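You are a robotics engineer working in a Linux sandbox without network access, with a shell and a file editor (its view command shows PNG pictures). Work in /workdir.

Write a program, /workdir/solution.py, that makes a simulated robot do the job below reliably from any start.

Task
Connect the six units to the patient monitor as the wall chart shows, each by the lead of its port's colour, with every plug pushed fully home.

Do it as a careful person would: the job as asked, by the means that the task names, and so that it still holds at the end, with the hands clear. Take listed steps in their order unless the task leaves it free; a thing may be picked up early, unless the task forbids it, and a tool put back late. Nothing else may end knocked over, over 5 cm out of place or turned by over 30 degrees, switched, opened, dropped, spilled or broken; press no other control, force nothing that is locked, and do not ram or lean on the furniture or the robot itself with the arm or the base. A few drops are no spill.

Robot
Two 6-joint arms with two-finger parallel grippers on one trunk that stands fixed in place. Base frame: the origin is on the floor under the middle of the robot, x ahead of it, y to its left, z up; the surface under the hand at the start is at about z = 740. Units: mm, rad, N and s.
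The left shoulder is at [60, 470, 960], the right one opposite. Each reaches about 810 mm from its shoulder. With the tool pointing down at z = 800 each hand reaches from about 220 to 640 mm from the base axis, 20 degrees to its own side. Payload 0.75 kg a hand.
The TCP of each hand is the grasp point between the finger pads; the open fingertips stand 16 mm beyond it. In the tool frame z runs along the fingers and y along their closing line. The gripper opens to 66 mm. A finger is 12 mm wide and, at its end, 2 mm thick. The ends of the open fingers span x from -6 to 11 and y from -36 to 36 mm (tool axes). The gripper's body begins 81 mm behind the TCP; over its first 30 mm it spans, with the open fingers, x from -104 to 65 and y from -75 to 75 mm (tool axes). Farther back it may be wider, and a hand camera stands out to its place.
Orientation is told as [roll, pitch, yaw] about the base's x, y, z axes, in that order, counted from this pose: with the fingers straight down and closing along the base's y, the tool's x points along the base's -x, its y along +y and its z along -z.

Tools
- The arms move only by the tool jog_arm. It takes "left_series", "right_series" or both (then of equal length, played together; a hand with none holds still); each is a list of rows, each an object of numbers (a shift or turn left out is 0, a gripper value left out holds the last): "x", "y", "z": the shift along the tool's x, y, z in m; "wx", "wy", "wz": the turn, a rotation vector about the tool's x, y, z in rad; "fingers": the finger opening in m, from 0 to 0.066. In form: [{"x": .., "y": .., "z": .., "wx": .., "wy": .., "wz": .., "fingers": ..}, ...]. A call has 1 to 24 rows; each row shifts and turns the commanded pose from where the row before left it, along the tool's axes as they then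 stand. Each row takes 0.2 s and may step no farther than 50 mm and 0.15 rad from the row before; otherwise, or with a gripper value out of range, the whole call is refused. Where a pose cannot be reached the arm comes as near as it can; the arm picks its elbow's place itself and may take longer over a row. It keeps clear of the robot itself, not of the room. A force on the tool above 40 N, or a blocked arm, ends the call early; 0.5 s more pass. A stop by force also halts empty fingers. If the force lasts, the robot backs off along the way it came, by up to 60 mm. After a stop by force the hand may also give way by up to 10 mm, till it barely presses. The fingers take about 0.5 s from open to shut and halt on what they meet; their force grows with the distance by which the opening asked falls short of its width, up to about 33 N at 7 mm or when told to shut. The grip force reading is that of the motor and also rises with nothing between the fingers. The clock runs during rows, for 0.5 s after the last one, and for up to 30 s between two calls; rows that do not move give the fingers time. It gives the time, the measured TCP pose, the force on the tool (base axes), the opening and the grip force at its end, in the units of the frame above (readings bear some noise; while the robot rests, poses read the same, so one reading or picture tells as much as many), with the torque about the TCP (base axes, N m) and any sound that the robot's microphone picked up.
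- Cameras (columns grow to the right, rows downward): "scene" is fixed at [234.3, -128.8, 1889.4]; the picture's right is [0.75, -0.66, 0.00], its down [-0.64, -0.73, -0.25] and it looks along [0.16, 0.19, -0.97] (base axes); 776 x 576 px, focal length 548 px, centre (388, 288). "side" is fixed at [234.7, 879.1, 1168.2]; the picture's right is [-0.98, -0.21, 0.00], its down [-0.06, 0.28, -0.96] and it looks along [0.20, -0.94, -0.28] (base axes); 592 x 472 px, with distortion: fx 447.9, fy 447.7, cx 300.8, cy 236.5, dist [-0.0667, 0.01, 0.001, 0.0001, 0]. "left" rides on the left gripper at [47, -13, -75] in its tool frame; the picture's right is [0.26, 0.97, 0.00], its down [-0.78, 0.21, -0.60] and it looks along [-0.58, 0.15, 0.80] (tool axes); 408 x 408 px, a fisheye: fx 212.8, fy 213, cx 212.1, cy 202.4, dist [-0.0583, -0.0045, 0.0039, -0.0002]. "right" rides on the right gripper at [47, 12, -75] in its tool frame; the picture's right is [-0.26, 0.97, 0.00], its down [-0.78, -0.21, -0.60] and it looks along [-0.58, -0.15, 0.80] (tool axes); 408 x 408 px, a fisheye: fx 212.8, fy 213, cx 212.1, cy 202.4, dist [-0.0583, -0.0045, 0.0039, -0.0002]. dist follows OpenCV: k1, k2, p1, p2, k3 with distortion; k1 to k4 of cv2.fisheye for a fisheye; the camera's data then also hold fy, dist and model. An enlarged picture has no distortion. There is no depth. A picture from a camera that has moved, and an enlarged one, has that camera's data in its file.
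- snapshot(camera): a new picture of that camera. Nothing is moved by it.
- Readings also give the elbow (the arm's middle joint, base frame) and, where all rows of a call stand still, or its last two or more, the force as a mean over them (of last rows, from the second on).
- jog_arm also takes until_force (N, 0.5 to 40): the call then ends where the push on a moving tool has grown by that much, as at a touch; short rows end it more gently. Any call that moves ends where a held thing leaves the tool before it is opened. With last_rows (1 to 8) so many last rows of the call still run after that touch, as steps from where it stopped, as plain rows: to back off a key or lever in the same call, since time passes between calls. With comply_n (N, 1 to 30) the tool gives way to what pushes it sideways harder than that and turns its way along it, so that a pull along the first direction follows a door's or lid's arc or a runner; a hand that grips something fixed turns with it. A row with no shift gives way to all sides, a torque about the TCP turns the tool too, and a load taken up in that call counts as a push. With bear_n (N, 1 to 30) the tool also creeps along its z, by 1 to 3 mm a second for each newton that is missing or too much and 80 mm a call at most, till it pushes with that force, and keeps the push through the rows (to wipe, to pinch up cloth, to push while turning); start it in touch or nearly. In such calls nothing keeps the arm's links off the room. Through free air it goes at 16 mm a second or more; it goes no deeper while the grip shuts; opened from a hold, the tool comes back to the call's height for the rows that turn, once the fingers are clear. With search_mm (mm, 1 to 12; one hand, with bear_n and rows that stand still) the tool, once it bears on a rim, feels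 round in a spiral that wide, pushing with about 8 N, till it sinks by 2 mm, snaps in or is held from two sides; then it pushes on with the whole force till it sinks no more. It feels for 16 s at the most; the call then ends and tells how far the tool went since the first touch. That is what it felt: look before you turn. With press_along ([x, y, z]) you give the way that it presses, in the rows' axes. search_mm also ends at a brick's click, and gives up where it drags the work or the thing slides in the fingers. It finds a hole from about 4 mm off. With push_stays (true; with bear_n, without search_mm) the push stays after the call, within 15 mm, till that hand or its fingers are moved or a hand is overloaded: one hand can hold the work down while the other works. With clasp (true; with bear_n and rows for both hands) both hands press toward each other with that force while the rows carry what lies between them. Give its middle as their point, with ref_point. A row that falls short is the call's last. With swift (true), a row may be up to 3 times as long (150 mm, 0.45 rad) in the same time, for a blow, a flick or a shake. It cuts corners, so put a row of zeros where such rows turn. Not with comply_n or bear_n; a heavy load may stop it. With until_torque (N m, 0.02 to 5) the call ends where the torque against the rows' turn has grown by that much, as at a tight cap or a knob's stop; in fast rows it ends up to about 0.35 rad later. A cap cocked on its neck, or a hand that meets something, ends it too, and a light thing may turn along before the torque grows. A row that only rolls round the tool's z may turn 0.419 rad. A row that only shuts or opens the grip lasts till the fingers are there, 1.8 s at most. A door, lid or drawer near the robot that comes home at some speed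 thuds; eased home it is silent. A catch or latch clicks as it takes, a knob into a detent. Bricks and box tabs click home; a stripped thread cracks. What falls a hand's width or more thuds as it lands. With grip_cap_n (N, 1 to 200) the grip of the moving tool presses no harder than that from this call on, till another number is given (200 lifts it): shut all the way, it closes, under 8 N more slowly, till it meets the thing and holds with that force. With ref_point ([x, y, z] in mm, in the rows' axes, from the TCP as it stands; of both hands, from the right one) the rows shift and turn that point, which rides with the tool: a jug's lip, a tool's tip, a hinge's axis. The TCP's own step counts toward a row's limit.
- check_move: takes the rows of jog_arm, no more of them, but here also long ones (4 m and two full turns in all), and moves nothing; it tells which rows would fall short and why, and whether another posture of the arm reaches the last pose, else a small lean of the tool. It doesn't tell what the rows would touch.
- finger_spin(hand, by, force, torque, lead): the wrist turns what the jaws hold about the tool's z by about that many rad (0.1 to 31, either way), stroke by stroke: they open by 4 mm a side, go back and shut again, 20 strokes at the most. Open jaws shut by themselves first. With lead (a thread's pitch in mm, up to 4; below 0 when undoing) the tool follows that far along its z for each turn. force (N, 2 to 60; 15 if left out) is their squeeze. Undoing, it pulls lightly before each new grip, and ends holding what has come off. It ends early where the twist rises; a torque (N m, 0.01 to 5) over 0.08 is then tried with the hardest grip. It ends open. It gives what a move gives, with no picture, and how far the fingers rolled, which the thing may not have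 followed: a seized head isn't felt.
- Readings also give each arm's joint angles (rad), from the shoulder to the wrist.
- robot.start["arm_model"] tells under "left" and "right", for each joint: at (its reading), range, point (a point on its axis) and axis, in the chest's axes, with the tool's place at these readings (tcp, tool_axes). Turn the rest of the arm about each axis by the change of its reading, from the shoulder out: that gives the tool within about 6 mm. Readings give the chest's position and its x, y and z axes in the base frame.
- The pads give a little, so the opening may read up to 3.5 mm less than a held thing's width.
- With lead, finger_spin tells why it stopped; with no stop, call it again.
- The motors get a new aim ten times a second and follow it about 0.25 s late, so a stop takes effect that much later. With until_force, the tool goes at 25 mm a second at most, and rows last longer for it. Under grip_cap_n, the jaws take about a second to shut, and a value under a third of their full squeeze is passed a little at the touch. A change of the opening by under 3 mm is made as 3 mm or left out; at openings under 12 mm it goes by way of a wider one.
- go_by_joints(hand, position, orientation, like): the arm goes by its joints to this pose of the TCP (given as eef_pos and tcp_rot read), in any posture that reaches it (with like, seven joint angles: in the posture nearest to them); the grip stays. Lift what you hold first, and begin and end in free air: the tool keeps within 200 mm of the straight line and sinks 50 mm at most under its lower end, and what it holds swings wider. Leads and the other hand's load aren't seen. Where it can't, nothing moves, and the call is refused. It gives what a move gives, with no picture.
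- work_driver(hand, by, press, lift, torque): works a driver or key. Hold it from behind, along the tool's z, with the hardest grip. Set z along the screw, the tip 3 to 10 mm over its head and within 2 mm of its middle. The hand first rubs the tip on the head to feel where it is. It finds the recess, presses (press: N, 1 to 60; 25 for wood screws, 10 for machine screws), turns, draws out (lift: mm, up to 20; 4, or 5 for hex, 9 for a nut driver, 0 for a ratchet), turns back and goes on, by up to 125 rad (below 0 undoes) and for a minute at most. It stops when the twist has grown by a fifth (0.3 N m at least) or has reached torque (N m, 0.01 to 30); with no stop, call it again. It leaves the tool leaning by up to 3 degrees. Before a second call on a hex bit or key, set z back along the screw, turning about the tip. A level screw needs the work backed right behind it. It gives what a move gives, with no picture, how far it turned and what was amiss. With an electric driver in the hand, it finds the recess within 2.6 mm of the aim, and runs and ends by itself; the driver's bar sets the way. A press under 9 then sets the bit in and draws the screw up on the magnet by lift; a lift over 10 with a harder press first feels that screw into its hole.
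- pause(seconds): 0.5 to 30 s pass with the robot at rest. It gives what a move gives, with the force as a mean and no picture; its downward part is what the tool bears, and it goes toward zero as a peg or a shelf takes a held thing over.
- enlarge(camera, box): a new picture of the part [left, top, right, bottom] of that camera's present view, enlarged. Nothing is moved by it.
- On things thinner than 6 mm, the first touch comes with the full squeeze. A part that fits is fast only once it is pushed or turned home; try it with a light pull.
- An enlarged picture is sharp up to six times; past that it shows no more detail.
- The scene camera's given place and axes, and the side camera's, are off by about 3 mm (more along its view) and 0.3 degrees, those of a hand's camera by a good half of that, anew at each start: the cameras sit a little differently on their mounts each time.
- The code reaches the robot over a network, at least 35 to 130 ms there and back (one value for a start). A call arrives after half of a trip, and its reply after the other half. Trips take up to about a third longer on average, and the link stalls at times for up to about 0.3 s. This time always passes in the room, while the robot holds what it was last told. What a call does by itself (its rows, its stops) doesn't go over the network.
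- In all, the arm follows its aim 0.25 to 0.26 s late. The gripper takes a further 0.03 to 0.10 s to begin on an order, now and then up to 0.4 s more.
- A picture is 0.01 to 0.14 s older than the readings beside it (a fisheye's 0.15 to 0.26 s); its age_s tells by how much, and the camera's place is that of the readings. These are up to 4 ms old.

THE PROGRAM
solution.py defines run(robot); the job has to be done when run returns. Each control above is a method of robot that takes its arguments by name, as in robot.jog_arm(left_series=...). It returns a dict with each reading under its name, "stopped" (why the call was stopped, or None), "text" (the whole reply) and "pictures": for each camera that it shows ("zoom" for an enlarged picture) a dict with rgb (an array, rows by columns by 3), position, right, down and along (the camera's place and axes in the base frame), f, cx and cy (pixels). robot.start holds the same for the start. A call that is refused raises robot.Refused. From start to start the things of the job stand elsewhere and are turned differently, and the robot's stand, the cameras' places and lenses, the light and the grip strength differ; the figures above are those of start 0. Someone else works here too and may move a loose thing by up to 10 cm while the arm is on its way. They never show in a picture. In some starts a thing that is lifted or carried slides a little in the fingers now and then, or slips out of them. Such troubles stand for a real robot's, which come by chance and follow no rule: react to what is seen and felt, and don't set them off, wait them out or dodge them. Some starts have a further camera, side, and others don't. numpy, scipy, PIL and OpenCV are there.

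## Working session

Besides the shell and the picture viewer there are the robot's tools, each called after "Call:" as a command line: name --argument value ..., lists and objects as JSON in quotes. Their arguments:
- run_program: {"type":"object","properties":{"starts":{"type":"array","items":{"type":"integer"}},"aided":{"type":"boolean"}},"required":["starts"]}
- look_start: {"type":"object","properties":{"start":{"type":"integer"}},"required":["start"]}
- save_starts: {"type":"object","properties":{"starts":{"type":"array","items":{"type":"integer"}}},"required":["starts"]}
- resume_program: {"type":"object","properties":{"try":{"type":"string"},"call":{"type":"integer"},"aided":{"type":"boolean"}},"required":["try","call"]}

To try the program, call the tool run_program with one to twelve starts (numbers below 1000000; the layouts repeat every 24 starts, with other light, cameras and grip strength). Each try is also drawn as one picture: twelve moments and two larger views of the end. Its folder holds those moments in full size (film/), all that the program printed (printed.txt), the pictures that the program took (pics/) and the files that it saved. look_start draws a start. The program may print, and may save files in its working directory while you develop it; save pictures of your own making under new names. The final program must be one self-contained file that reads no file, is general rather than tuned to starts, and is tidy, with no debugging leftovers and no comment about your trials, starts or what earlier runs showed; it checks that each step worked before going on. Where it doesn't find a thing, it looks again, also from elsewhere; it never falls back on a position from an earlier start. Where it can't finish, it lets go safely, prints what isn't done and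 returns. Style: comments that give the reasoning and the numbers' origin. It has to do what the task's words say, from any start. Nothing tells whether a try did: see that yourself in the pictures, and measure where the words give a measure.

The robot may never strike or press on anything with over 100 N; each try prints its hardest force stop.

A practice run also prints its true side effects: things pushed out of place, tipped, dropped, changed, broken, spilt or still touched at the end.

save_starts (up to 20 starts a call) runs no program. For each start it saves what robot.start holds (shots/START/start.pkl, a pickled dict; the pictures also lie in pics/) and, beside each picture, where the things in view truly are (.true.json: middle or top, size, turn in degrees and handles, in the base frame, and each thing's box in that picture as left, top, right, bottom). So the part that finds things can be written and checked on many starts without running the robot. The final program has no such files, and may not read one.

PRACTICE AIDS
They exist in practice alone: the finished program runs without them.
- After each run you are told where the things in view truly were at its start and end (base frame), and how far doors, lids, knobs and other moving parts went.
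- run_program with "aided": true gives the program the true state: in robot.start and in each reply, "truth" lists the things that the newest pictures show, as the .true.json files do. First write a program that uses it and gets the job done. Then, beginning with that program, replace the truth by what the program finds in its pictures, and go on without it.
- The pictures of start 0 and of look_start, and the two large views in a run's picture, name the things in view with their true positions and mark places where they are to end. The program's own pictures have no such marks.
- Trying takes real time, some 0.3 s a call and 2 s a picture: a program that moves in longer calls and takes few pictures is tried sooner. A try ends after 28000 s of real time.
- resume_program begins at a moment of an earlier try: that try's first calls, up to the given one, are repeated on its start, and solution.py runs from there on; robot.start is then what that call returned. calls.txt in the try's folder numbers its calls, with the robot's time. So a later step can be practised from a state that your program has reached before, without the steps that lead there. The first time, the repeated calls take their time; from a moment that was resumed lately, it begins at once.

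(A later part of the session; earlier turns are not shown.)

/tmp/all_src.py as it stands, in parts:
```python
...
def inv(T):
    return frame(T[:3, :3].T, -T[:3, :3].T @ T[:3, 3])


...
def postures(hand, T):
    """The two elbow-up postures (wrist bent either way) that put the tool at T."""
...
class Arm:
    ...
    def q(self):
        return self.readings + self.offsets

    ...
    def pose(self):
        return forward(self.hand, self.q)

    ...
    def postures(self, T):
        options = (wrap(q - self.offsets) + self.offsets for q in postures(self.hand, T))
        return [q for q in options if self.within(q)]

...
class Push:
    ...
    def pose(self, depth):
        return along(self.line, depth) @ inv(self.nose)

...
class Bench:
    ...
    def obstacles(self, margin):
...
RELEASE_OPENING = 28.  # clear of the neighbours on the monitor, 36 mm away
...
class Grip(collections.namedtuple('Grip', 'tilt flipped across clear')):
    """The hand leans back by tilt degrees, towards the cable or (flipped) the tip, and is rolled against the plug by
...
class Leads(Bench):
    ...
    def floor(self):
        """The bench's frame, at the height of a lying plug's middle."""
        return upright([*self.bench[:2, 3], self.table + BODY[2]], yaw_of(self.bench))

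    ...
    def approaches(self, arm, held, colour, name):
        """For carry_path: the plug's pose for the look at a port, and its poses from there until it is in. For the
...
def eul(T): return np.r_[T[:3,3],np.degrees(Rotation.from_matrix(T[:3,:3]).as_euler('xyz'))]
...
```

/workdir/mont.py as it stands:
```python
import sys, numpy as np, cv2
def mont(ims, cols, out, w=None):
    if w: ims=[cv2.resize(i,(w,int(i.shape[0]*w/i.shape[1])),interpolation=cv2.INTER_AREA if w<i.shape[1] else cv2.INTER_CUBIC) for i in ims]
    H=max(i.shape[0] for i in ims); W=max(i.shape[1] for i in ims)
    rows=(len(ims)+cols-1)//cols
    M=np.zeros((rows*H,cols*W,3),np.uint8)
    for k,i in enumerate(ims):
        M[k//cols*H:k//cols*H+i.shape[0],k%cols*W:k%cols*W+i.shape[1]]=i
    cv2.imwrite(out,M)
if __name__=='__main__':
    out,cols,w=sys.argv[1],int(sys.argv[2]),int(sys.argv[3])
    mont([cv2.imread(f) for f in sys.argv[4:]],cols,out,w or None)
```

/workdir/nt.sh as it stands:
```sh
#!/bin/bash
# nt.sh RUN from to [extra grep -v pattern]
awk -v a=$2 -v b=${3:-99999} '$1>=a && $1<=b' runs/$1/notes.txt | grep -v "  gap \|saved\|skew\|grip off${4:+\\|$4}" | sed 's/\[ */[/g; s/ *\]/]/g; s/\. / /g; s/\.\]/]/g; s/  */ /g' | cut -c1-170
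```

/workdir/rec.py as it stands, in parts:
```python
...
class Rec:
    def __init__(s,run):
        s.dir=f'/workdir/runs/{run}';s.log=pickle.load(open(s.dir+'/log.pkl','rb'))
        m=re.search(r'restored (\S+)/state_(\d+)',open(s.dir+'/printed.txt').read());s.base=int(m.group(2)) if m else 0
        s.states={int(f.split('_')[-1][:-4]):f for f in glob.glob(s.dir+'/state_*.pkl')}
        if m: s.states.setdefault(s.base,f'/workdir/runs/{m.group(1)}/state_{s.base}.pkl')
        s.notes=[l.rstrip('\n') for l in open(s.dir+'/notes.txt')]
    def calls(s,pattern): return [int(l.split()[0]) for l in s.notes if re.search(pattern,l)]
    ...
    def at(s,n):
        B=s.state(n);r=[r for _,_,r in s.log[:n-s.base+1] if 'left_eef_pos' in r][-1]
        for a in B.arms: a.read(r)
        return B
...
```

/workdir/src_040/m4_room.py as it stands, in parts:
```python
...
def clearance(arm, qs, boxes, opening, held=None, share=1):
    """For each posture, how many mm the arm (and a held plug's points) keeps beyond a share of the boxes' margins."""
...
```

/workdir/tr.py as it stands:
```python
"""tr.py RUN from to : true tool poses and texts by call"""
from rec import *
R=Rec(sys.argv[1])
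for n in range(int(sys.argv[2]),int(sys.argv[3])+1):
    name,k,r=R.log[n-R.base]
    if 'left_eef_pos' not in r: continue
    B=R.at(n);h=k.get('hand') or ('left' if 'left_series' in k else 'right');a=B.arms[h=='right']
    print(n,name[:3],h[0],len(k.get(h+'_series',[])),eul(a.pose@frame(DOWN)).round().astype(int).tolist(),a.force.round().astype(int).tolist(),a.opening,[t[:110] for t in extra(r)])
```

```bash
cd /workdir && cat t31.py t36.py; cat > t37.py <<'E'
from rec import *
for run,n in eval(sys.argv[1]):
    R=Rec(run);B=R.at(n);col=sys.argv[2];name=sys.argv[3]
    print(run,n,'monitor',eul(B.devices['monitor']).round(1))
    square = inv(Grip(45, False, 0, 1).pose(B.floor(), B.table)) @ B.floor()
    for arm in B.arms:
        for i,(held,goal,onward) in enumerate(B.approaches(arm,square,col,name)):
            out=[]
            for T in [goal]+onward:
                qs=arm.postures(T@inv(held))
                out.append([(q.round(2).tolist(),round(float(clearance(arm,q,B.obstacles(0),RELEASE_OPENING)[0]),1)) for q in qs])
            print(arm.hand,i*15);[print('    ',o) for o in out]
E
OMP_NUM_THREADS=1 python3 t37.py "[('040_start63',458)]" black monitor; sed -n 1,141p src/m4_room.py | sed -n 1,75p
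```

```text
from rec import *
runs={}
for d in sorted(glob.glob('runs/*_start*')):
    if glob.glob(d+'/state_*.pkl') and int(d[5:8])>=27: runs[int(d.split('start')[1])%24]=d if int(d[5:8]) in (27,36,39) else runs.get(int(d.split('start')[1])%24,d)
for s,d in sorted(runs.items()):
    f=sorted(glob.glob(d+'/state_*.pkl'),key=lambda f:int(f.split('_')[-1][:-4]))[0];B=U(open(f,'rb')).load();B.__class__=Job
    B.home=set();B.colours=list(COLOURS)
    sq=inv(Grip(45,False,0,1).pose(B.floor(),B.table))@B.floor();out=[]
    for c,n in [('yellow','yellow')]+[(c,'monitor') for c in ROW]+[('orange','orange')]:
        t=''
        for a in B.arms:
            T=along(B.port(c,n),-14+(B.slack(c) if n==c else 0))@inv(sq);w=T[:3,3]-HAND*T[:3,2]-SHOULDER[a.hand];t+='%4d'%(606-norm(w))
        out.append(c[:3]+n[0]+t)
    print('%2d'%s,eul(B.devices['monitor'])[[0,1,5]].round().astype(int),' |'.join(out))
from rec import *
import time
def show(B,w):
    F=inv(B.floor());return w and (w.arm.hand,np.round(w.grip).astype(int).tolist(),'' if w.spot is None else eul(F@w.spot)[[0,1,5]].round().astype(int).tolist(),'pivot' if w.then else '' if w.spot is None else 'RELEASE')
for s in eval(sys.argv[1]):
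    R=Rec('039_start%d'%s);B=R.at(R.calls('ORDER')[0]);B.backed=B.devices['monitor'];B.draped={30:{'green'},37:{'green'},41:{'green'},39:{'red'}}.get(s,set())
    B.sort_leads();F=inv(B.floor());print(s%24,[c[:3] for c in B.colours])
    for c in B.draped:
        t=time.time();plug,w=B.way_off(c);print('   off',c,eul(F@plug)[[0,1,5]].round(),show(B,w),'%.0fs'%(time.time()-t))
    for c in B.colours:
        if not B.loose[c]: continue
        t=time.time();plug,name=B.pairs(c,B.loose[c])[0];w=B.way(c,plug,name)
        print('  ',c[:3],name[:3],eul(F@plug)[[0,1,5]].round(),*(show(B,w) or ['NONE']),'%.0fs'%(time.time()-t),flush=True)
040_start63 458 monitor [556.   43.9 782.2   0.    0.   -9.2]
left 0
     [([-0.98, 0.82, 1.17, 0.86, 0.75, -1.35], 30.0), ([-0.98, 0.82, 1.17, -2.28, -0.75, 1.79], 30.0)]
     [([-0.99, 0.95, 1.15, 0.95, 0.69, -1.48], 7.4), ([-0.99, 0.95, 1.15, -2.19, -0.69, 1.66], 7.4)]
     [([-0.94, 1.04, 0.96, 0.85, 0.72, -1.32], 1.9), ([-0.94, 1.04, 0.96, -2.29, -0.72, 1.82], 1.9)]
left 15
     [([-0.9, 0.71, 1.42, 0.98, 0.43, -1.64], 30.0), ([-0.9, 0.71, 1.42, -2.17, -0.43, 1.5], 30.0)]
     [([-0.93, 0.87, 1.33, 1.12, 0.42, -1.82], 5.4), ([-0.93, 0.87, 1.33, -2.02, -0.42, 1.32], 5.4)]
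     [([-0.89, 0.95, 1.17, 0.94, 0.43, -1.59], -2.2), ([-0.89, 0.95, 1.17, -2.21, -0.43, 1.55], -2.2)]
left 30
     [([-0.82, 0.67, 1.6, 1.78, 0.16, -2.59], 29.0), ([-0.82, 0.67, 1.6, -1.36, -0.16, 0.55], 29.0)]
     [([-0.88, 0.84, 1.47, 1.87, 0.21, -2.72], 4.8), ([-0.88, 0.84, 1.47, -1.27, -0.21, 0.42], 4.8)]
     [([-0.83, 0.91, 1.32, 1.48, 0.17, -2.29], -2.5), ([-0.83, 0.91, 1.32, -1.66, -0.17, 0.85], -2.5)]
left 45
     [([-0.74, 0.69, 1.72, 0.09, -0.32, -1.02], 18.2)]
     [([-0.83, 0.85, 1.56, -0.14, -0.32, -0.85], 4.8)]
     [([-0.78, 0.91, 1.41, -0.03, -0.23, -0.93], -5.9)]
right 0
     [([1.02, 0.97, 0.89, -0.83, 1.09, 1.51], 30.0), ([1.02, 0.97, 0.89, 2.31, -1.09, -1.63], 30.0)]
     [([1.03, 1.1, 0.84, -0.86, 1.05, 1.58], 7.4), ([1.03, 1.1, 0.84, 2.28, -1.05, -1.56], 7.4)]
     []
right 15
     [([0.98, 0.79, 1.28, -0.98, 0.75, 1.89], 30.0), ([0.98, 0.79, 1.28, 2.16, -0.75, -1.25], 30.0)]
     [([1.0, 0.96, 1.15, -1.02, 0.74, 1.95], 5.4), ([1.0, 0.96, 1.15, 2.13, -0.74, -1.19], 5.4)]
     [([0.94, 1.01, 1.04, -0.96, 0.73, 1.84], -2.2), ([0.94, 1.01, 1.04, 2.18, -0.73, -1.3], -2.2)]
right 30
     [([0.94, 0.7, 1.55, -1.4, 0.5, 2.49], 27.9), ([0.94, 0.7, 1.55, 1.74, -0.5, -0.65], 27.9)]
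     [([0.97, 0.89, 1.36, -1.39, 0.52, 2.5], 4.8), ([0.97, 0.89, 1.36, 1.75, -0.52, -0.64], 4.8)]
     [([0.91, 0.93, 1.26, -1.32, 0.48, 2.38], -2.5), ([0.91, 0.93, 1.26, 1.82, -0.48, -0.77], -2.5)]
right 45
     [([0.89, 0.69, 1.73, -2.19, 0.47, -2.86], 17.0), ([0.89, 0.69, 1.73, 0.96, -0.47, 0.28], 17.0)]
     [([0.94, 0.87, 1.51, -2.05, 0.47, -2.98], 4.8), ([0.94, 0.87, 1.51, 1.1, -0.47, 0.17], 4.8)]
     [([0.88, 0.91, 1.41, 1.11, -0.41, 0.11], -5.9)]
from m3_arm import *

# ---------------------------------------------------------------- keeping clear
def box(T, low, high, margin):
    """An obstacle: the box from low to high in the frame T, to be cleared by margin."""
    low, high = np.array(low, float), np.array(high, float)
    return inv(along(T, *(low + high) / 2)), (high - low) / 2, margin


def shell(low, high, spacing=24):
    """Points on the faces of a box."""
    grid = np.array(list(itertools.product(*(np.linspace(a, b, int((b - a) / spacing) + 2) for a, b in zip(low, high)))))
    return grid[(np.isclose(grid, low) | np.isclose(grid, high)).any(1)]


# The hand in the tool frame, from side views of it: sections through a finger (z, the two ends in x, thickness),
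# and the finger rail, the motor, the camera, and the housing that stands out on the other side.
FINGER_SECTIONS = np.array([[16, 0, 10, 2], [0, -5, 13, 9], [-18, -12, 17, 17], [-37, -20, 24, 26], [-48, -27, 30, 29],
                            [-76, -20, 20, 29]], float)
HAND_POINTS = np.vstack([shell([-20, -79, -105], [20, 79, -75]), shell([-36, -32, -150], [33, 32, -90]),
                         shell([44, -25, -92], [66, 25, -72]),
                         [[x, y, z] for y in (-25, 0, 25)
                          for x, z in ((-102, -94), (-113, -116), (-73, -137), (-66, -112), (-84, -103), (-93, -128))]])
ARM_RADIUS = 36.


def hand_points(opening):
    z = np.r_[16:-40:-9, -48, -62]
    near, far, thick = (np.interp(-z, -FINGER_SECTIONS[:, 0], column) for column in FINGER_SECTIONS[:, 1:].T)
    fingers = [np.c_[x, side * (opening / 2 + y), z] for x in (near, far) for y in (0 * thick, thick) for side in (-1, 1)]
    return np.vstack(fingers + [HAND_POINTS])


def clearance(arm, qs, boxes, opening, held=None, share=1):
    """For each posture, how many mm the arm (and a held plug's points) keeps beyond a share of the boxes' margins."""
    joints, _, R, tcp = links(arm.hand, np.atleast_2d(qs))
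    local = hand_points(opening) if held is None else np.vstack([hand_points(opening), held])
    hand = local @ R.transpose(0, 2, 1) + tcp[:, None]
    elbow, wrist = joints[:, 2:3], joints[:, 3:4]
    limbs = np.hstack([elbow + np.linspace(0, 1, 8)[:, None] * (wrist - elbow), wrist + 35 * R[:, None, :, 2]])
    points = np.hstack([hand, limbs])
    radii = np.r_[np.zeros(len(local)), np.full(limbs.shape[1], ARM_RADIUS)]
    # The hand must also stay off its own upper arm.
    upper = elbow - SHOULDER[arm.hand]
    lever = hand - SHOULDER[arm.hand]
    foot = np.clip((lever * upper).sum(-1) / (UPPER @ UPPER), 0, 1)
    least = norm(lever - foot[..., None] * upper).min(1) - 75
    middle = (points.min((0, 1)) + points.max((0, 1))) / 2
    extent = np.ptp(points, axis=(0, 1)) / 2 + ARM_RADIUS
    for into, half, margin in boxes:
        if (np.abs(apply(into, middle)) - np.abs(into[:3, :3]) @ extent - half).max() < margin + 30:
            beyond = np.abs(apply(into, points)) - half
            distance = norm(np.maximum(beyond, 0)) + np.minimum(beyond.max(-1), 0)
            least = np.minimum(least, (distance - radii).min(1) - share * margin)
    return np.minimum(least, 30)


def plan(start, goal, free, rng, tries=150):
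    """A joint path from start to goal whose postures all pass free(); None if none is found.

    Two random trees grow towards each other (RRT-connect); the path is then straightened.
    """
    def open_way(a, b):
        qs = np.linspace(a, b, int(norm((b - a) * [3, 3, 3, 1, 1.5, 1]) / .07) + 2)[1:]
        return free(qs[::-4]).all() and free(qs).all()

    if open_way(start, goal):
        return [goal]
    trees = [[start]], [[goal]]
    for i in range(tries):
        grown, other = trees[i % 2], trees[1 - i % 2]
        # Raising the arm is what mostly helps, so the samples lean that way.
        aim = start + rng.uniform(-.1, 1.1) * (goal - start) + rng.normal([0, -.3, -.05, 0, 0, 0], [.2, .25, .25, .4, .4, .4])
        branch = min(grown, key=lambda path: norm(path[-1] - aim))
        aim = branch[-1] + (aim - branch[-1]) * min(1, rng.uniform(.2, 1.5) / norm(aim - branch[-1]))
```

```bash
cd /workdir && export OMP_NUM_THREADS=1; python3 tr.py 040_start59 38 41; python3 tr.py 040_start59 598 603; echo; ./nt.sh 040_start64 405 445 "  fit\| port " | cut -c1-140; python3 tr.py 040_start64 426 434; python3 - <<'E'
from rec import *
R=Rec('040_start59')
for n in (40,602): print(R.log[n][2]['text'][:900]); print([ (k,v) for k,v in R.log[n][2].items() if 'reach' in k])
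E
```

```text
38 jog r 22 [358, -184, 948, -43, -15, 102] [5, 7, -1] 66.0 []
40 jog r 16 [332, -47, 998, -38, -48, 103] [-3, -6, 1] 66.0 ["right hand out of reach, approached as far as the arm can: row 6 (row 6: the arm can't take that pose from thi"]
41 go_ r 0 [332, -46, 999, -38, -48, 103] [-1, 2, 1] 66.0 []
598 go_ l 0 [438, 343, 793, 0, -41, 5] [-17, -4, 3] 16.8 ['heard: snap']
599 go_ l 0 [439, 344, 793, 0, -41, 5] [2, 0, -2] 16.8 []
600 jog l 4 [439, 343, 793, 0, -41, 5] [1, -1, -3] 27.9 []
601 jog l 6 [421, 342, 836, 0, -41, 5] [6, -3, -5] 27.9 []
602 jog l 16 [352, 311, 812, -20, -20, 22] [6, -4, -4] 27.9 ["left hand out of reach, approached as far as the arm can: row 6 (row 6: the arm can't take that pose from this"]
603 go_ l 0 [352, 311, 812, -20, -20, 22] [1, -2, 0] 27.9 []

412 push 4 2 [2.4 0.3 -0.2 0.1 0.2 -0.1] [-9 -7 6] 1.00 16.8
413 push 4 2 [4 0.3 -0.5 0 0.3 -0.3] [-14 -10 8] 1.00 16.8
414 push 4 2 [4.8 0.2 -0.4 0 0.3 -0.4] [-15 -10 8] 1.00 16.8
415 push 1.5 7 [5.2 0.2 -0.4 0 0.3 -0.4] [-16 -8 6] 1.00 16.8
416 push 1.5 12 [6.5 0.4 -0.6 0.5 0.1 -0.6] [-20 -8 6] 1.00 16.8
417 push 1.5 17 [6.8 0.4 -0.6 0.2 0.1 -0.4] [-25 -14 5] 1.00 16.8
418 push 0.5 20 [10.4 0.3 -0.5 0.4 0.1 -0.4] [-18 -8 -1] 1.00 16.8 heard: snap
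418 HOME black black [10.4 0.3 -0.5] roll 0
426 ROUND green monitor [317 -225 751 75 -3 -57] right [-25 0 -45 6] [373 -187 -37] pivot
428 standoff 77 0.93 [0.5 -5.4 -1 -3.2 -1.3 -1.4] [318 -226 745 72 -3 -59]
428 beside 0.77
430 near 85 0.69 [-0.6 -0.6 -0.1 0.8 0.9 -1.2] [317.2 -225.2 744.2 70.2 -1.7 -58.5]
431 TROUBLE the right arm was stopped: stopped (right hand): the force on the tool passed its limit at 50 N (the readings are from after the
442 WAY green monitor [317 -226 747 1 0 -57] right [45 0 0 1] 
444 standoff 95 0.98 [-0.6 -0.5 -2.1 -0.4 -0.1 -0.6] [317 -225 745 0 -0 -58]
444 beside 0.17
427 jog r 17 [318, -232, 813, 32, 18, -44] [1, 1, 3] 27.9 []
429 jog r 6 [311, -236, 767, 26, 20, -48] [-4, -3, 4] 27.9 []
431 go_ r 0 [314, -235, 759, 28, 21, -48] [-2, -4, 8] 28.2 ['stopped (right hand): the force on the tool passed its limit at 50 N (the readings are from after the stop); t']
432 go_ r 0 [314, -235, 760, 28, 21, -48] [0, 0, -1] 27.9 []
433 go_ r 0 [314, -235, 760, 28, 21, -48] [0, 0, 1] 27.9 []
434 jog r 4 [316, -234, 761, 28, 22, -48] [1, 1, 1] 33.5 []
time: 107.7
left_eef_pos: [346.1, 469.1, 1149.7]
left_tcp_rot: [-0.01, -0.382, 0.021]
left_ft_force: [-0.2, -1.0, -3.3]
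left_ft_torque: [0.03, -0.09, 0.02]
left_grip_width: 66.0
left_gripper_force: 0.0
left_joint angles: [0.002, -0.452, 0.0, 1.756, 0.002, 1.457, 0.019]
left_elbow: [-16.9, 470.1, 1256.1]
right_eef_pos: [331.6, -44.3, 1004.1]
right_tcp_rot: [-0.73, -0.822, 1.885]
right_ft_force: [-3.4, -5.7, 0.6]
right_ft_torque: [-0.23, 0.08, -0.17]
right_grip_width: 66.0
right_gripper_force: 0.1
right_joint angles: [1.004, 0.047, 0.0, 2.053, -0.651, 0.005, 0.098]
right_elbow: [99.9, -407.8, 1256.9]
right hand out of reach, approached as far as the arm can: row 6 (row 6: the arm can't take that pose from this posture; short by 4.0 mm and 0.017 rad)
right joints allow a turn about the tool's z of: [6.283, -5.411]
chest position: [0.1, 0.0, 960.0]
chest axes: [[1.0, 0.0, 0.0], [0.0, 1.0, 0.
[('right hand out of reach, approached as far as the arm can', "row 6 (row 6: the arm can't take that pose from this posture; short by 4.0 mm and 0.017 rad)")]
time: 861.0
left_eef_pos: [348.2, 304.0, 810.7]
left_tcp_rot: [-0.384, -0.321, 0.388]
left_ft_force: [6.1, -3.8, -3.8]
left_ft_torque: [0.14, -0.04, 0.14]
left_grip_width: 27.9
left_gripper_force: 0.1
left_joint angles: [0.524, 0.12, 0.0, 2.525, -1.517, 0.002, 2.363]
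left_elbow: [142.9, 422.0, 1251.0]
left hand out of reach, approached as far as the arm can: row 6 (row 6: the arm can't take that pose from this posture; short by 13.0 mm and 0.087 rad)
right_eef_pos: [344.3, -468.3, 1149.9]
right_tcp_rot: [-0.014, -0.377, 0.073]
right_ft_force: [5.7, 0.6, 4.2]
right_ft_torque: [-0.04, -0.27, -0.03]
right_grip_width: 66.0
right_gripper_force: 0.1
right_joint angles: [-0.005, -0.456, 0.0, 1.756, 0.016, 1.464, -0.075]
right_elbow: [-19.2, -470.1, 1256.1]
left joints allow a turn about the tool's z of: [6.283, -5.236]
chest position: [0.1, 0.0, 960.0]
chest axes: [[1.0, 0.0, 0.0], [0.0, 1.0, 0
[('left hand out of reach, approached as far as the arm can', "row 6 (row 6: the arm can't take that pose from this posture; short by 13.0 mm and 0.087 rad)")]
```

```bash
cd /workdir && sed -n '/^def plug_model/,$p' src/m2_vision.py
```

```text
def plug_model(colour, held=False, grazing=.156):
    """Glossy faces mirror the background where they are seen at under 9 degrees, which shifts their edges.
    A held plug is seen from behind, so its cone lies before the body, and is near enough to show against it."""
    def parts(eye):
        body, relief = body_outline(eye, grazing), relief_outline(eye)
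        body = body[crosses_box(eye, body[:, :3], [-22, 0, 0], [8, 3.5, 3.5]) == np.inf]
        if held:
            foot = circle([-BODY[0], 0, 0], [1, 0, 0], 4.5, .8)
            relief = np.vstack([relief[::2], foot[foot[:, 6:] @ unit(eye * [0, 1, 1]) > 0]])
        else:
            relief = relief[crosses_box(eye, relief[:, :3], [0, 0, 0], BODY + .3) == np.inf]
        return [(np.vstack([body, relief]), plug_edge(colour, held))]
    return parts


def device_model(name):
    """A unit shows its plate; the monitor six plates with round corners, and its screen above them."""
    if name == 'monitor':
        parts = [(rectangle(y, 0, *PLATE, 4.5), plate_edge(colour)) for colour, y in ROW.items()]
        parts.append((rectangle(0, 104.2, 216, 111.8, 6, 30), dark_edge))
    else:
        parts = [(rectangle(0, 0, *PLATE, 1.5, 24), plate_edge(name))]
    return lambda eye: parts


def find_edges(view, T, outline, score, reach):
    """Looks up to reach pixels across an outline for the best edge; gives it to a fraction of a pixel."""
    P = apply(T, outline[:, :3])
    uv = view.project(P)
    tangent = unit(view.project(P + .1 * outline[:, 3:6] @ T[:3, :3].T) - uv)
    normal = tangent[:, ::-1] * [1, -1]
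    normal *= np.sign(((view.project(P + .1 * outline[:, 6:] @ T[:3, :3].T) - uv) * normal).sum(1))[:, None]
    gap = 3  # pixels from an edge to where its blur has ended
    s = np.arange(-reach - gap, reach + gap + 1)
    at = uv[:, None] + s[:, None] * normal[:, None]
    rgb = sum(view.sample(at + k * tangent[:, None], view.rgb) for k in (-1.5, 0, 1.5)) / 3
    inner, outer = rgb[:, :-2 * gap], rgb[:, 2 * gap:]
    good = score(inner, outer) * view.inside(at[:, gap:-gap], gap)
    steep = norm(rgb[:, gap + 1:1 - gap] - rgb[:, gap - 1:-gap - 1]) / (norm(outer - inner) + 5)
    best = (good * np.minimum(steep, 1) * np.exp(-.5 * (s[gap:-gap] / reach) ** 2)).argmax(1)
    i = np.arange(len(outline))
    window = rgb[i[:, None], best[:, None] + np.arange(2 * gap + 1)]
    contrast = window[:, :1] - window[:, -1:]
    covered = ((window - window[:, -1:]) * contrast).sum(-1) / ((contrast ** 2).sum(-1) + 1e-6)
    where = s[best] + np.clip(covered, -.2, 1.2).sum(1) - .5
    return uv + where[:, None] * normal, normal, (good[i, best] > .3) & (steep[i, best] > .25)


class Fit:
    """A thing's pose from its edges in one view, starting from the belief (T, cov).

    info and pull hold what the picture alone says: the cost of a nudge d is d.info.d / 2 - pull.d.
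    share is the part of the edge points in sight that were found where the pose puts them.
    """

    def __init__(self, view, T, cov, model, hidden=None, held=False):
        self.view, self.pose, self.hits, self.share = view, T, 0, 0.
        self.info, self.pull = np.zeros((6, 6)), np.zeros(6)
        prior, reach, rounds = np.linalg.inv(cov), None, 0
        while rounds < 2:
            parts = [part for part in model(apply(inv(self.pose), view.eye)) if len(part[0])]
            if not parts:
                return
            P = np.vstack([outline[:, :3] for outline, _ in parts])
            uv = view.project(apply(self.pose, P))
            seen = view.inside(uv, 3) & (held | ~view.behind_fingers(uv))
            if hidden:
                seen &= ~hidden(view, apply(self.pose, P))
            if seen.sum() < 8:
                return
            if reach is None:
                J = self.slopes(P[seen])[1]
                reach = np.clip(2 * np.median(np.sqrt(np.einsum('nai,ij,naj->n', J, cov, J))), 3, 45)
            found = [find_edges(view, self.pose, outline, score, round(reach)) for outline, score in parts]
            edges, normals, good = (np.concatenate(column) for column in zip(*found))
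            good &= seen
            scale = max(.6, reach / 5)
            for _ in range(4):
                at, J = self.slopes(P[good])
                miss, J = ((at - edges[good]) * normals[good]).sum(1), np.einsum('na,nai->ni', normals[good], J)
                weights = .36 / (scale ** 2 + miss ** 2)  # a point counts as good to a pixel; far ones fade out
                self.info, self.pull = J.T * weights @ J, -J.T * weights @ miss
                step = np.linalg.solve(self.info + prior, self.pull - prior @ offset(T, self.pose))
                self.pose, self.pull = nudge(self.pose, step), self.pull - self.info @ step
            rounds += reach <= 3
            reach = max(3, .6 * reach)
        self.hits = int((np.abs(miss) < max(1., .25 * view.f[0] / norm(view.eye - T[:3, 3]))).sum())
        self.share = self.hits / seen.sum()
        self.debug = (P, edges, normals, good, seen)  # DEV

    def slopes(self, P):
        at = [self.view.project(apply(nudge(self.pose, d), P)) for d in np.vstack([np.zeros(6), 1e-4 * np.eye(6)])]
        return at[0], np.stack([(a - at[0]) / 1e-4 for a in at[1:]], -1)

    def evidence(self):
        """info and pull, weakened by what the calibration leaves open of the camera's own place."""
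        blur = np.linalg.inv(np.eye(6) + self.info @ camera_doubt(self.view, self.pose))
        return blur @ self.info, blur @ self.pull


def camera_doubt(view, T):
    """The calibrated tool pose is good to 0.5 mm and 0.12 degrees: the same doubt for a thing at T."""
    A = adjoint(inv(T) @ view.tool)
    return A @ spread(.5, .5, .5, .002, .002, .002) @ A.T


def find_row(view, height):
    """The monitor's rough pose from the row of plates, even where the camera is degrees off; or None."""
    spots = {}
    for colour in HUE:
        mask = (likeness(view.rgb, colour) > .5).astype(np.uint8)
        outlines = cv2.findContours(mask, cv2.RETR_EXTERNAL, cv2.CHAIN_APPROX_SIMPLE)[0]
        cv2.drawContours(mask, [o for o in outlines if cv2.contourArea(o) > .6 * cv2.contourArea(cv2.convexHull(o))],
                         -1, 1, -1)
        count, _, stats, centres = cv2.connectedComponentsWithStats(cv2.erode(mask, np.ones((4, 4))))
        if count > 1:
            spots[colour] = view.on_level(centres[1:][np.argsort(-stats[1:, 4])[:12]], height)
    best, pose = 3., None  # four plates in line are needed
    for a, b in itertools.combinations(spots, 2):
        for p, q in itertools.product(spots[a], spots[b]):
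            step = (p - q) / (ROW[a] - ROW[b])
            scale = norm(step)
            if .6 < scale < 1.6 and step[1] > .6 * scale:
                centre = p - ROW[a] * step
                score = sum(max(0, 1 - (norm(spots[c] - centre - ROW[c] * step).min() / (10 * scale)) ** 2)
                            for c in spots)
                if score > best:
                    best, pose = score, upright(view.eye + (centre - view.eye) / scale, np.arctan2(-step[0], step[1]))
    return pose


def find_plate(view, T, colour, xs, ys, other):
    """The place on a level grid in the frame T that looks most like a plate, bar the colour's other port; or None."""
    places = np.stack(np.meshgrid(xs, ys, [0]), -1).reshape(-1, 3)
    uv = view.project(apply(T, places))
    places = places[view.inside(uv, 10) & ~view.behind_fingers(uv, 0) & (norm(apply(inv(other) @ T, places)) > 50)]
    if not len(places):
        return None
    outline = rectangle(0, 0, *PLATE, 1.5, 3)
    inner, outer = (view.sample(view.project(apply(T, places[:, None] + outline[:, :3] + step * outline[:, 6:])),
                                view.rgb) for step in (-4, 4))
    score = plate_edge(colour)(inner, outer).mean(1)
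    return along(T, *places[score.argmax()]) if score.max() > .4 else None


# Shapes as seen from above: where the colour has to be, zones where it has to lack, the room that one find takes up,
# and how many finds are wanted. A plug's colour fills its body and cone, and lacks at its tip, at its sides and beside
# the cone.
PLUG_SHAPE = (np.vstack([lattice((-9, -3, 3, 9), (-4, 4)), [[-19, 0], [-25, 0]]]),
              [lattice([25], (-6, 0, 6)), lattice((-28, -22), (-12, 12))] + [lattice((-8, 0, 8), [y]) for y in (-18, 18)],
              [30, 14, 1], 5)
CABLE_SHAPE = lattice(np.r_[-12:13:4], [0]), [lattice((-9, 0, 9), [y]) for y in (-7.5, 7.5)], [12, 6, 1], 40


def find_shapes(view, shape, colour, middle, half, hidden):
    """Rough poses of a shape in a level square round a point, likeliest first."""
    inner, bare, room, count = shape
    cells = np.arange(-half, half, 1.5)
    P = middle + np.stack(np.meshgrid(cells, cells, [0], indexing='ij'), -1).reshape(len(cells), -1, 3)
    uv = view.project(P)
    rgb, seen = view.sample(uv, view.rgb), view.inside(uv)
    seen[seen] = ~view.behind_fingers(uv[seen], 1) & ~hidden(view, P[seen])
    if colour == 'black':
        # Colourless and, where it is glossy, still a third darker than the brightest surface within 45 mm (the table).
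        table = cv2.dilate(cv2.erode(rgb.max(-1), np.ones((11, 11))), np.ones((71, 71))) + 5
        mask = ramp(rgb.max(-1) / table, .75, .5) * ramp(np.ptp(rgb, axis=-1) / table, .16, .1)
    else:
        mask = likeness(rgb, colour)
    # Shadows, edges and the floor are dark as well, so a black plug must be seen to have the table all round it.
    filled, covered = (cv2.blur(np.float32(np.where(seen, mask, unseen)), (3, 3)) for unseen in (0, colour == 'black'))
    headings, scores = np.radians(np.r_[0:360:10]), []
    for heading in headings:
        def mean(image, zone):
            steps = np.round(zone @ turn([0, 0, heading])[:2, :2].T / 1.5).astype(int)
            return sum(np.roll(image, -step, (0, 1)) for step in steps) / len(zone)
        around = [mean(covered, zone) for zone in bare]
        scores.append(mean(filled, inner) - np.mean(around, 0) - .3 * np.max(around, 0) * (colour == 'black'))
    best, guesses = np.max(scores, 0) * (np.abs(P - middle).max(-1) < half - 15), []
    while best.max() > .5 and len(guesses) < count:
        i, j = np.unravel_index(best.argmax(), best.shape)
        guesses.append(upright(P[i, j], headings[np.argmax([score[i, j] for score in scores])]))
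        best[(np.abs(apply(inv(guesses[-1]), P)) < room).all(-1)] = 0
    return guesses


def match_plug(view, model, poses, shifts, tolerance):
    """Tries a plug's whole silhouette in each pose with each shift; gives the best poses first.

    An edge counts within tolerance mm. How well each place shows one is tabled for 16 directions beforehand.
    """
    middle, score = poses[0][:3, 3], model(view.eye)[0][1]
    gap = max(2., tolerance * view.f[0] / norm(view.eye - middle))
    count = int(2 * (norm(shifts).max() + 30) / tolerance)
    grid = view.project(middle) + gap / 2 * np.stack(np.meshgrid(*[np.arange(-count, count + 1)] * 2), -1)
    smooth, angles = cv2.GaussianBlur(view.rgb, None, gap / 4), np.arange(16) * np.pi / 8
    table = np.array([score(view.sample(grid - step, smooth), view.sample(grid + step, smooth))
                      for step in gap * np.c_[np.cos(angles), np.sin(angles)]], np.float32)
    centres = np.float32((view.project(middle + shifts) - grid[0, 0]) * 2 / gap + .5)
    scales = np.float32(norm(view.eye - middle) / norm(view.eye - middle - shifts))
    ranked = []
    for T in poses:
        outline = model(apply(inv(T), view.eye))[0][0][::2]
        uv, ahead, out = (view.project(apply(T, outline[:, :3] + d)) for d in (0, outline[:, 3:6], outline[:, 6:]))
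        normal = (ahead - uv)[:, ::-1] * [1, -1]
        normal *= np.sign((normal * (out - uv)).sum(1))[:, None]
        cells = centres[:, None] + scales[:, None, None] * np.float32((uv - view.project(middle)) * 2 / gap)
        u, v = np.clip(cells, 0, 2 * count).astype(int).transpose(2, 0, 1)
        direction = np.round(np.arctan2(normal[:, 1], normal[:, 0]) * 8 / np.pi).astype(int)
        scores = (table[direction, v, u] - .3) @ norm(normal)  # long edges count more, missing ones against
        ranked.append((scores.max(), shifted(T, shifts[scores.argmax()])))
    return [T for _, T in sorted(ranked, key=lambda pair: -pair[0])]


def fit_loose(view, colour, guess, hidden):
    """A loose plug near a guess. Most lie flat, but a twisted cable rolls its plug, and may hold it in the air."""
    doubt = spread(2.5, 2.5, 1.5, .05, .05, .1)
    fit = Fit(view, guess, doubt, plug_model(colour), hidden)
    if fit.share > .93:
        return fit
    poses = [frame(Rotation.from_euler('xyz', angles + [0, 0, yaw_of(guess)]).as_matrix(), guess[:3, 3])
             for angles in np.radians(lattice(range(-75, 91, 15), range(-20, 21, 10), range(-21, 22, 7)))]
    sight = view.eye - guess[:3, 3]
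    shifts = lattice(np.r_[-9:10:1.5], np.r_[-9:10:1.5], (-4, 5, 14)) @ [*view.pose[:3, :2].T, sight / sight[2]]
    fits = [Fit(view, T, spread(1.5, 1.5, 3, .1, .1, .06), plug_model(colour), hidden)
            for T in match_plug(view, plug_model(colour, grazing=-1), poses, shifts, 1.3)[:6]]
    # A cable that passes its tip can make a plug look the other way round.
    flat = [fit, Fit(view, fit.pose @ upright([0, 0, 0], np.pi), doubt, plug_model(colour), hidden)]
    for other in flat + fits:  # a cable's edges can pass for a plug's, but it does not fill them
        inside = apply(other.pose, lattice(np.r_[-10:11:4], (-6, -2, 2, 6), (-4, 0, 4)))
        seen = ~view.behind_fingers(view.project(inside), 0) & ~hidden(view, inside)
        other.share *= ramp(((view.cover(inside, colour, .8) > .2) & seen).sum() / max(1, seen.sum()), .4, .7)
    return max(flat + fits, key=lambda other: other.share + .06 * (other in flat))


def fit_held(view, colour, held):
    """A held plug: it may have slid along the pads, and the cable's pull pitches it between them."""
    T, pads = view.tool @ held, view.tool[:3, 1]
    poses = [frame(turn(angle * pads) @ T[:3, :3], T[:3, 3]) for angle in np.radians(np.r_[-60:61:2])]
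    shifts = lattice(np.r_[-12:13:1.5], (-.5, 0, .5), np.r_[-9:9.1:.5]) @ [T[:3, 0], pads, np.cross(T[:3, 0], pads)]
    fits = [Fit(view, T, spread(1.5, .5, .7, .025, .035, .01), plug_model(colour, True), held=True)
            for T in match_plug(view, plug_model(colour, True, -1), poses, shifts, .5)[:3]]
    return max(fits, key=lambda fit: fit.hits)


def fit_seated(view, colour, seat):
    """A plug in its port, anywhere between home and nearly out."""
    shifts = lattice(np.r_[2:-TIP[colour]:-.5], (-.7, 0, .7), [0]) @ seat[:3, :3].T
    poses = [rolled(seat, angle) for angle in np.radians(np.r_[-90:90:10] if colour in ROUND else [0])]
    return Fit(view, match_plug(view, plug_model(colour, True, -1), poses, shifts, 1.)[0],
               spread(1.5, .5, .1, .05, .005, .01), plug_model(colour, True))
```

```bash
cd /workdir && export OMP_NUM_THREADS=1; cat pv.py; python3 pv.py 4 330 "040_start64:[426,428,430,444]" "040_start67:[(540,556)]"; ./nt.sh 040_start67 530 630 "  fit\| port " | cut -c1-140
```

```text
"""pv.py cols width RUN:[calls] ...: the pictures taken at (or last before) these calls"""
from rec import *
ims=[]
for a in sys.argv[3:]:
    run,cs=a.split(':');R=Rec(run);have=[i+R.base for i,(n,k,r) in enumerate(R.log) if n in('snapshot','enlarge') and k['camera'] in SHOULDER]
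    for c in eval(cs):
        for n in ([h for h in have if c[0]<=h<=c[1]] if isinstance(c,tuple) else [max(h for h in have if h<=c)]):
            ims.append(draw(R.view(n),None,'%s %d'%(run[4:],n),int(sys.argv[2])))
mont(ims,int(sys.argv[1]),'v/a.png')
536 ROUND green monitor [460 73 742 -1 7 54] left [30 0 -12 6] [489 104 34] pivot
539 standoff 141 0.99 [-5.6 -2.3 5.9 -0 0.9 0.4] [459 68 749 -1 8 55]
539 beside 1.16
541 near 135 0.99 [0.3 1 0.7 -0.1 0.1 0.1] [458.3 68.7 749.8 -0.7 8.9 54.7]
544 shut 17.1 of 19.8 6.5
551 pivoted 17.7 3.5 [-2.1 0.2 1.3 -0 0 -0.5]
553 in hand 62 0.56 [-0.3 -0.2 1.2 0.6 -0.6 -0.5] 16.8
553 TROUBLE the green plug is not seen in the fingers
574 ROUND green monitor [465 94 746 2 6 60] left [20 0 0 6] [465 94 40] pivot
578 standoff 72 0.70 [-1.1 -0.7 1.9 -1.8 -0 -1.2] [465 92 748 0 6 59]
578 beside 0.13
580 near 78 0.78 [-0.5 0.7 0.2 0.3 -2.5 -0.4] [464.3 92.3 748.8 0.4 3.9 58.3]
582 shut 16.8 of 18.0 6.5
589 pivoted 17.7 3.8 [-1.3 -0.1 -0.7 0.1 -0.1 -0.2]
591 in hand 59 0.53 [0.3 0.1 1.1 0.7 -0.8 0.7] 16.8
591 TROUBLE the green plug is not seen in the fingers
614 TUG green [465 94 746 2 6 60] [439 47 747 0 0 50] left [20 0 0 2] [360 4 747 0 0 50]
622 cable 2.4
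625 TROUBLE the left arm was stopped: stopped in row 6 (left hand): the arm was blocked; the commanded pose is now the measured one
```

View /workdir/v/a.png

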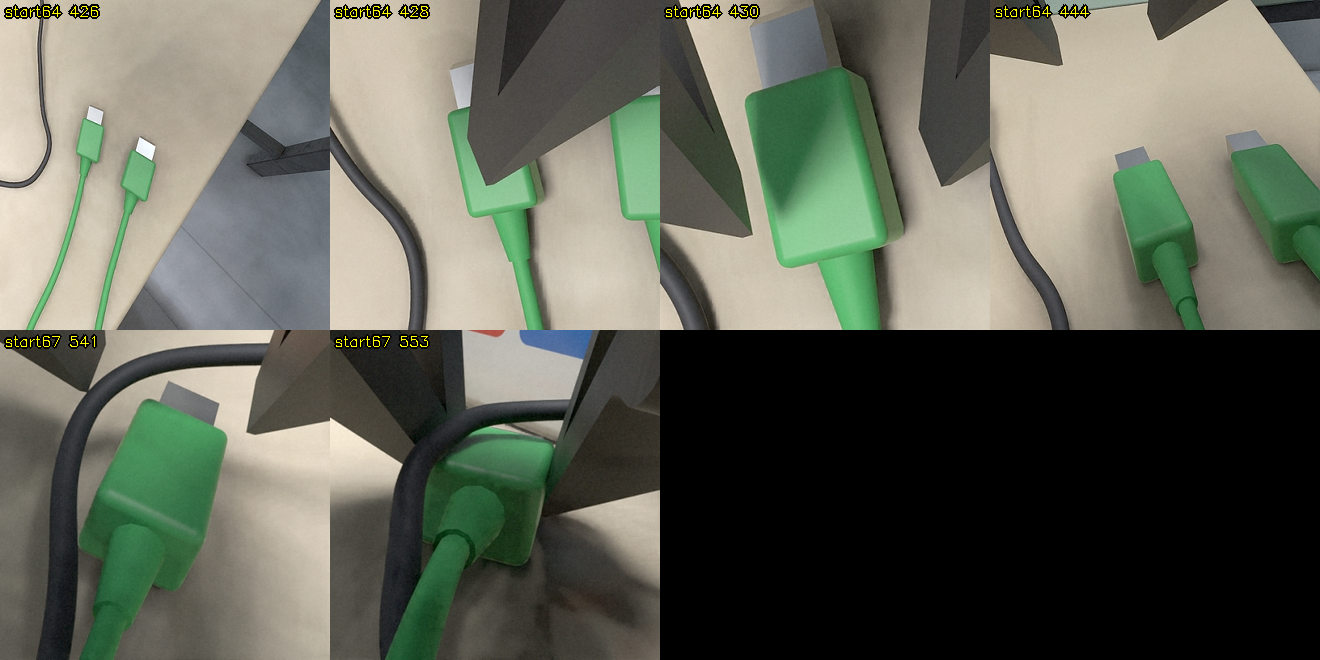

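```bash
cd /workdir && export OMP_NUM_THREADS=1; cat > t38.py <<'E'
from rec import *
for d in sorted(glob.glob('runs/%s_start*'%sys.argv[1])):
    L=[l.replace('[',' ').replace(']',' ').split() for l in open(d+'/notes.txt')]
    for i,l in enumerate(L):
        if len(l)>8 and l[1] in('WAY','ROUND') and abs(float(l[7]))>15:
            nx=[m for m in L[i+1:i+6] if m[1] in('standoff','near','shut','TROUBLE')][:3]
            print(d[9:],l[0],l[2],'roll',l[7],'|',' | '.join(' '.join(m[1:4]+m[-3:-2]) if m[1] in('standoff','near') else ' '.join(m[1:7]) for m in nx))
E
python3 t38.py 039; python3 t38.py 040; grep -n "fit green" runs/040_start64/notes.txt
```

```text
start27 218 orange roll -19. | standoff 75 0.88 -21. | standoff 133 0.99 -21. | near 83 0.99 -21.2
start27 220 orange roll -21. | standoff 133 0.99 -21. | near 83 0.99 -21.2 | shut 16.7 of 18.0 5.0
start27 269 yellow roll -66. | standoff 143 1.00 0. | standoff 147 0.99 1. | near 101 0.99 0.7
start28 324 yellow roll 76. | standoff 79 1.00 75. | near 73 1.00 75.6 | shut 12.8 of 14.0 5.0
start28 557 black roll 88. | standoff 73 0.91 91. | near 67 0.93 91.3 | shut 12.9 of 14.0 1
start30 402 blue roll 18. | standoff 47 0.49 8. | TROUBLE the blue plug is no
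start30 467 blue roll 39. | standoff 126 0.98 38. | near 79 0.96 37.5 | shut 21.5 of 21.2 1
start30 723 green roll -20. | standoff 111 0.80 -22. | near 4 0.05 -21.7 | shut 17.0 of 18.0 5.0
start30 745 green roll -39. | standoff 107 0.80 -41. | standoff 115 0.83 -30. | standoff 115 0.83 -29.
start30 747 green roll -41. | standoff 115 0.83 -30. | standoff 115 0.83 -29. | near 3 0.03 -29.2
start30 749 green roll -30. | standoff 115 0.83 -29. | near 3 0.03 -29.2 | shut 17.0 of 18.0 4
start30 774 green roll -31. | standoff 128 0.97 -37. | near 77 0.90 -40.5 | shut 17.0 of 18.2 1
start31 278 yellow roll 74. | standoff 141 0.99 0. | standoff 100 0.98 0. | near 97 0.99 -0.1
start32 693 black roll 88. | standoff 86 1.00 90. | near 65 0.90 90.1 | shut 12.8 of 14.0 1
start32 754 black roll -55. | standoff 122 0.62 90. | standoff 76 0.57 90. | near 74 0.85 90.2
start32 757 black roll 90. | standoff 76 0.57 90. | near 74 0.85 90.2 | shut 12.8 of 14.0 1
start33 227 orange roll -59. | standoff 40 0.50 22. | TROUBLE the orange plug is no
start33 238 orange roll -47. | standoff 62 0.49 50. | TROUBLE the orange plug is no
start33 458 blue roll 94. | standoff 93 0.98 90. | near 134 1.00 90.2 | shut 12.9 of 16.5 4
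start33 517 blue roll -86. | standoff 0 0.00 -86. | TROUBLE the blue plug is no
start37 688 green roll -41. | standoff 41 0.53 -57. | TROUBLE the green plug is no
start37 704 green roll 43. | standoff 36 0.63 -71. | TROUBLE the green plug is no | TROUBLE the right arm was stopped:
start37 740 green roll -63. | standoff 15 1.00 -62. | TROUBLE the green plug is no | TROUBLE the right arm was stopped:
start37 777 green roll -48. | standoff 0 0.00 -48. | TROUBLE the green plug is no
start37 815 green roll 94. | standoff 79 1.00 93. | near 125 0.93 93.2 | shut 12.9 of 19.2 4
start39 403 orange roll 95. | standoff 58 0.67 97. | standoff 59 0.69 97. | near 2 0.03 96.9
start39 405 orange roll 97. | standoff 59 0.69 97. | near 2 0.03 96.9 | TROUBLE the right arm was stopped:
start39 445 orange roll 90. | standoff 84 0.98 90. | TROUBLE the right arm was stopped:
start41 339 yellow roll 16. | standoff 116 0.85 16. | near 30 0.35 15.1 | shut 16.9 of 20.2 5.0
start41 588 blue roll 90. | standoff 135 0.97 90. | near 123 1.00 90.5 | shut 13.0 of 17.3 4
start41 645 blue roll -57. | standoff 115 0.88 -55. | near 0 0.00 -55. | shut 0.0 of 21.0 1
start57 784 blue roll -40. | standoff 27 0.33 -24. | TROUBLE the blue plug is no | TROUBLE something lies under the fingers
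start62 209 orange roll 88. | standoff 92 0.98 90. | near 87 1.00 90.4 | shut 13.0 of 14.0 1
start63 201 yellow roll -17. | standoff 138 1.00 -19. | near 115 0.97 -17.6 | shut 12.8 of 18.0 5.0
start64 426 green roll 75. | standoff 77 0.93 72. | near 85 0.69 70.2 | TROUBLE the right arm was stopped:
start65 303 yellow roll -54. | standoff 98 0.99 1. | standoff 97 1.00 0. | near 82 0.99 0.1
start65 379 yellow roll 28. | standoff 121 0.88 26. | near 98 0.75 21.7 | shut 17.2 of 21.1 6.5
start68 665 green roll 69. | standoff 144 1.00 0. | standoff 93 0.99 0. | near 81 0.96 0.
start70 261 yellow roll -74. | standoff 96 1.00 -1. | standoff 96 1.00 -1. | near 84 1.00 -0.4
start71 450 black roll -53. | standoff 96 0.94 1. | standoff 96 0.94 1. | near 95 0.95 1.
46:70   fit green 127 0.94 [282, -234, 746, 1, 1, -66]
47:70   fit green 120 0.96 [324, -218, 744, 0, 0, -66]
308:426   fit green 88 0.99 [281, -239, 746, 1, 1, -67]
309:426   fit green 125 0.96 [317, -225, 751, 75, -3, -57]
318:442   fit green 85 0.99 [281, -239, 746, -1, 0, -67]
319:442   fit green 118 0.99 [317, -226, 747, 1, 0, -57]
343:474   fit green 87 0.99 [283, -238, 746, 0, 0, -88]
```

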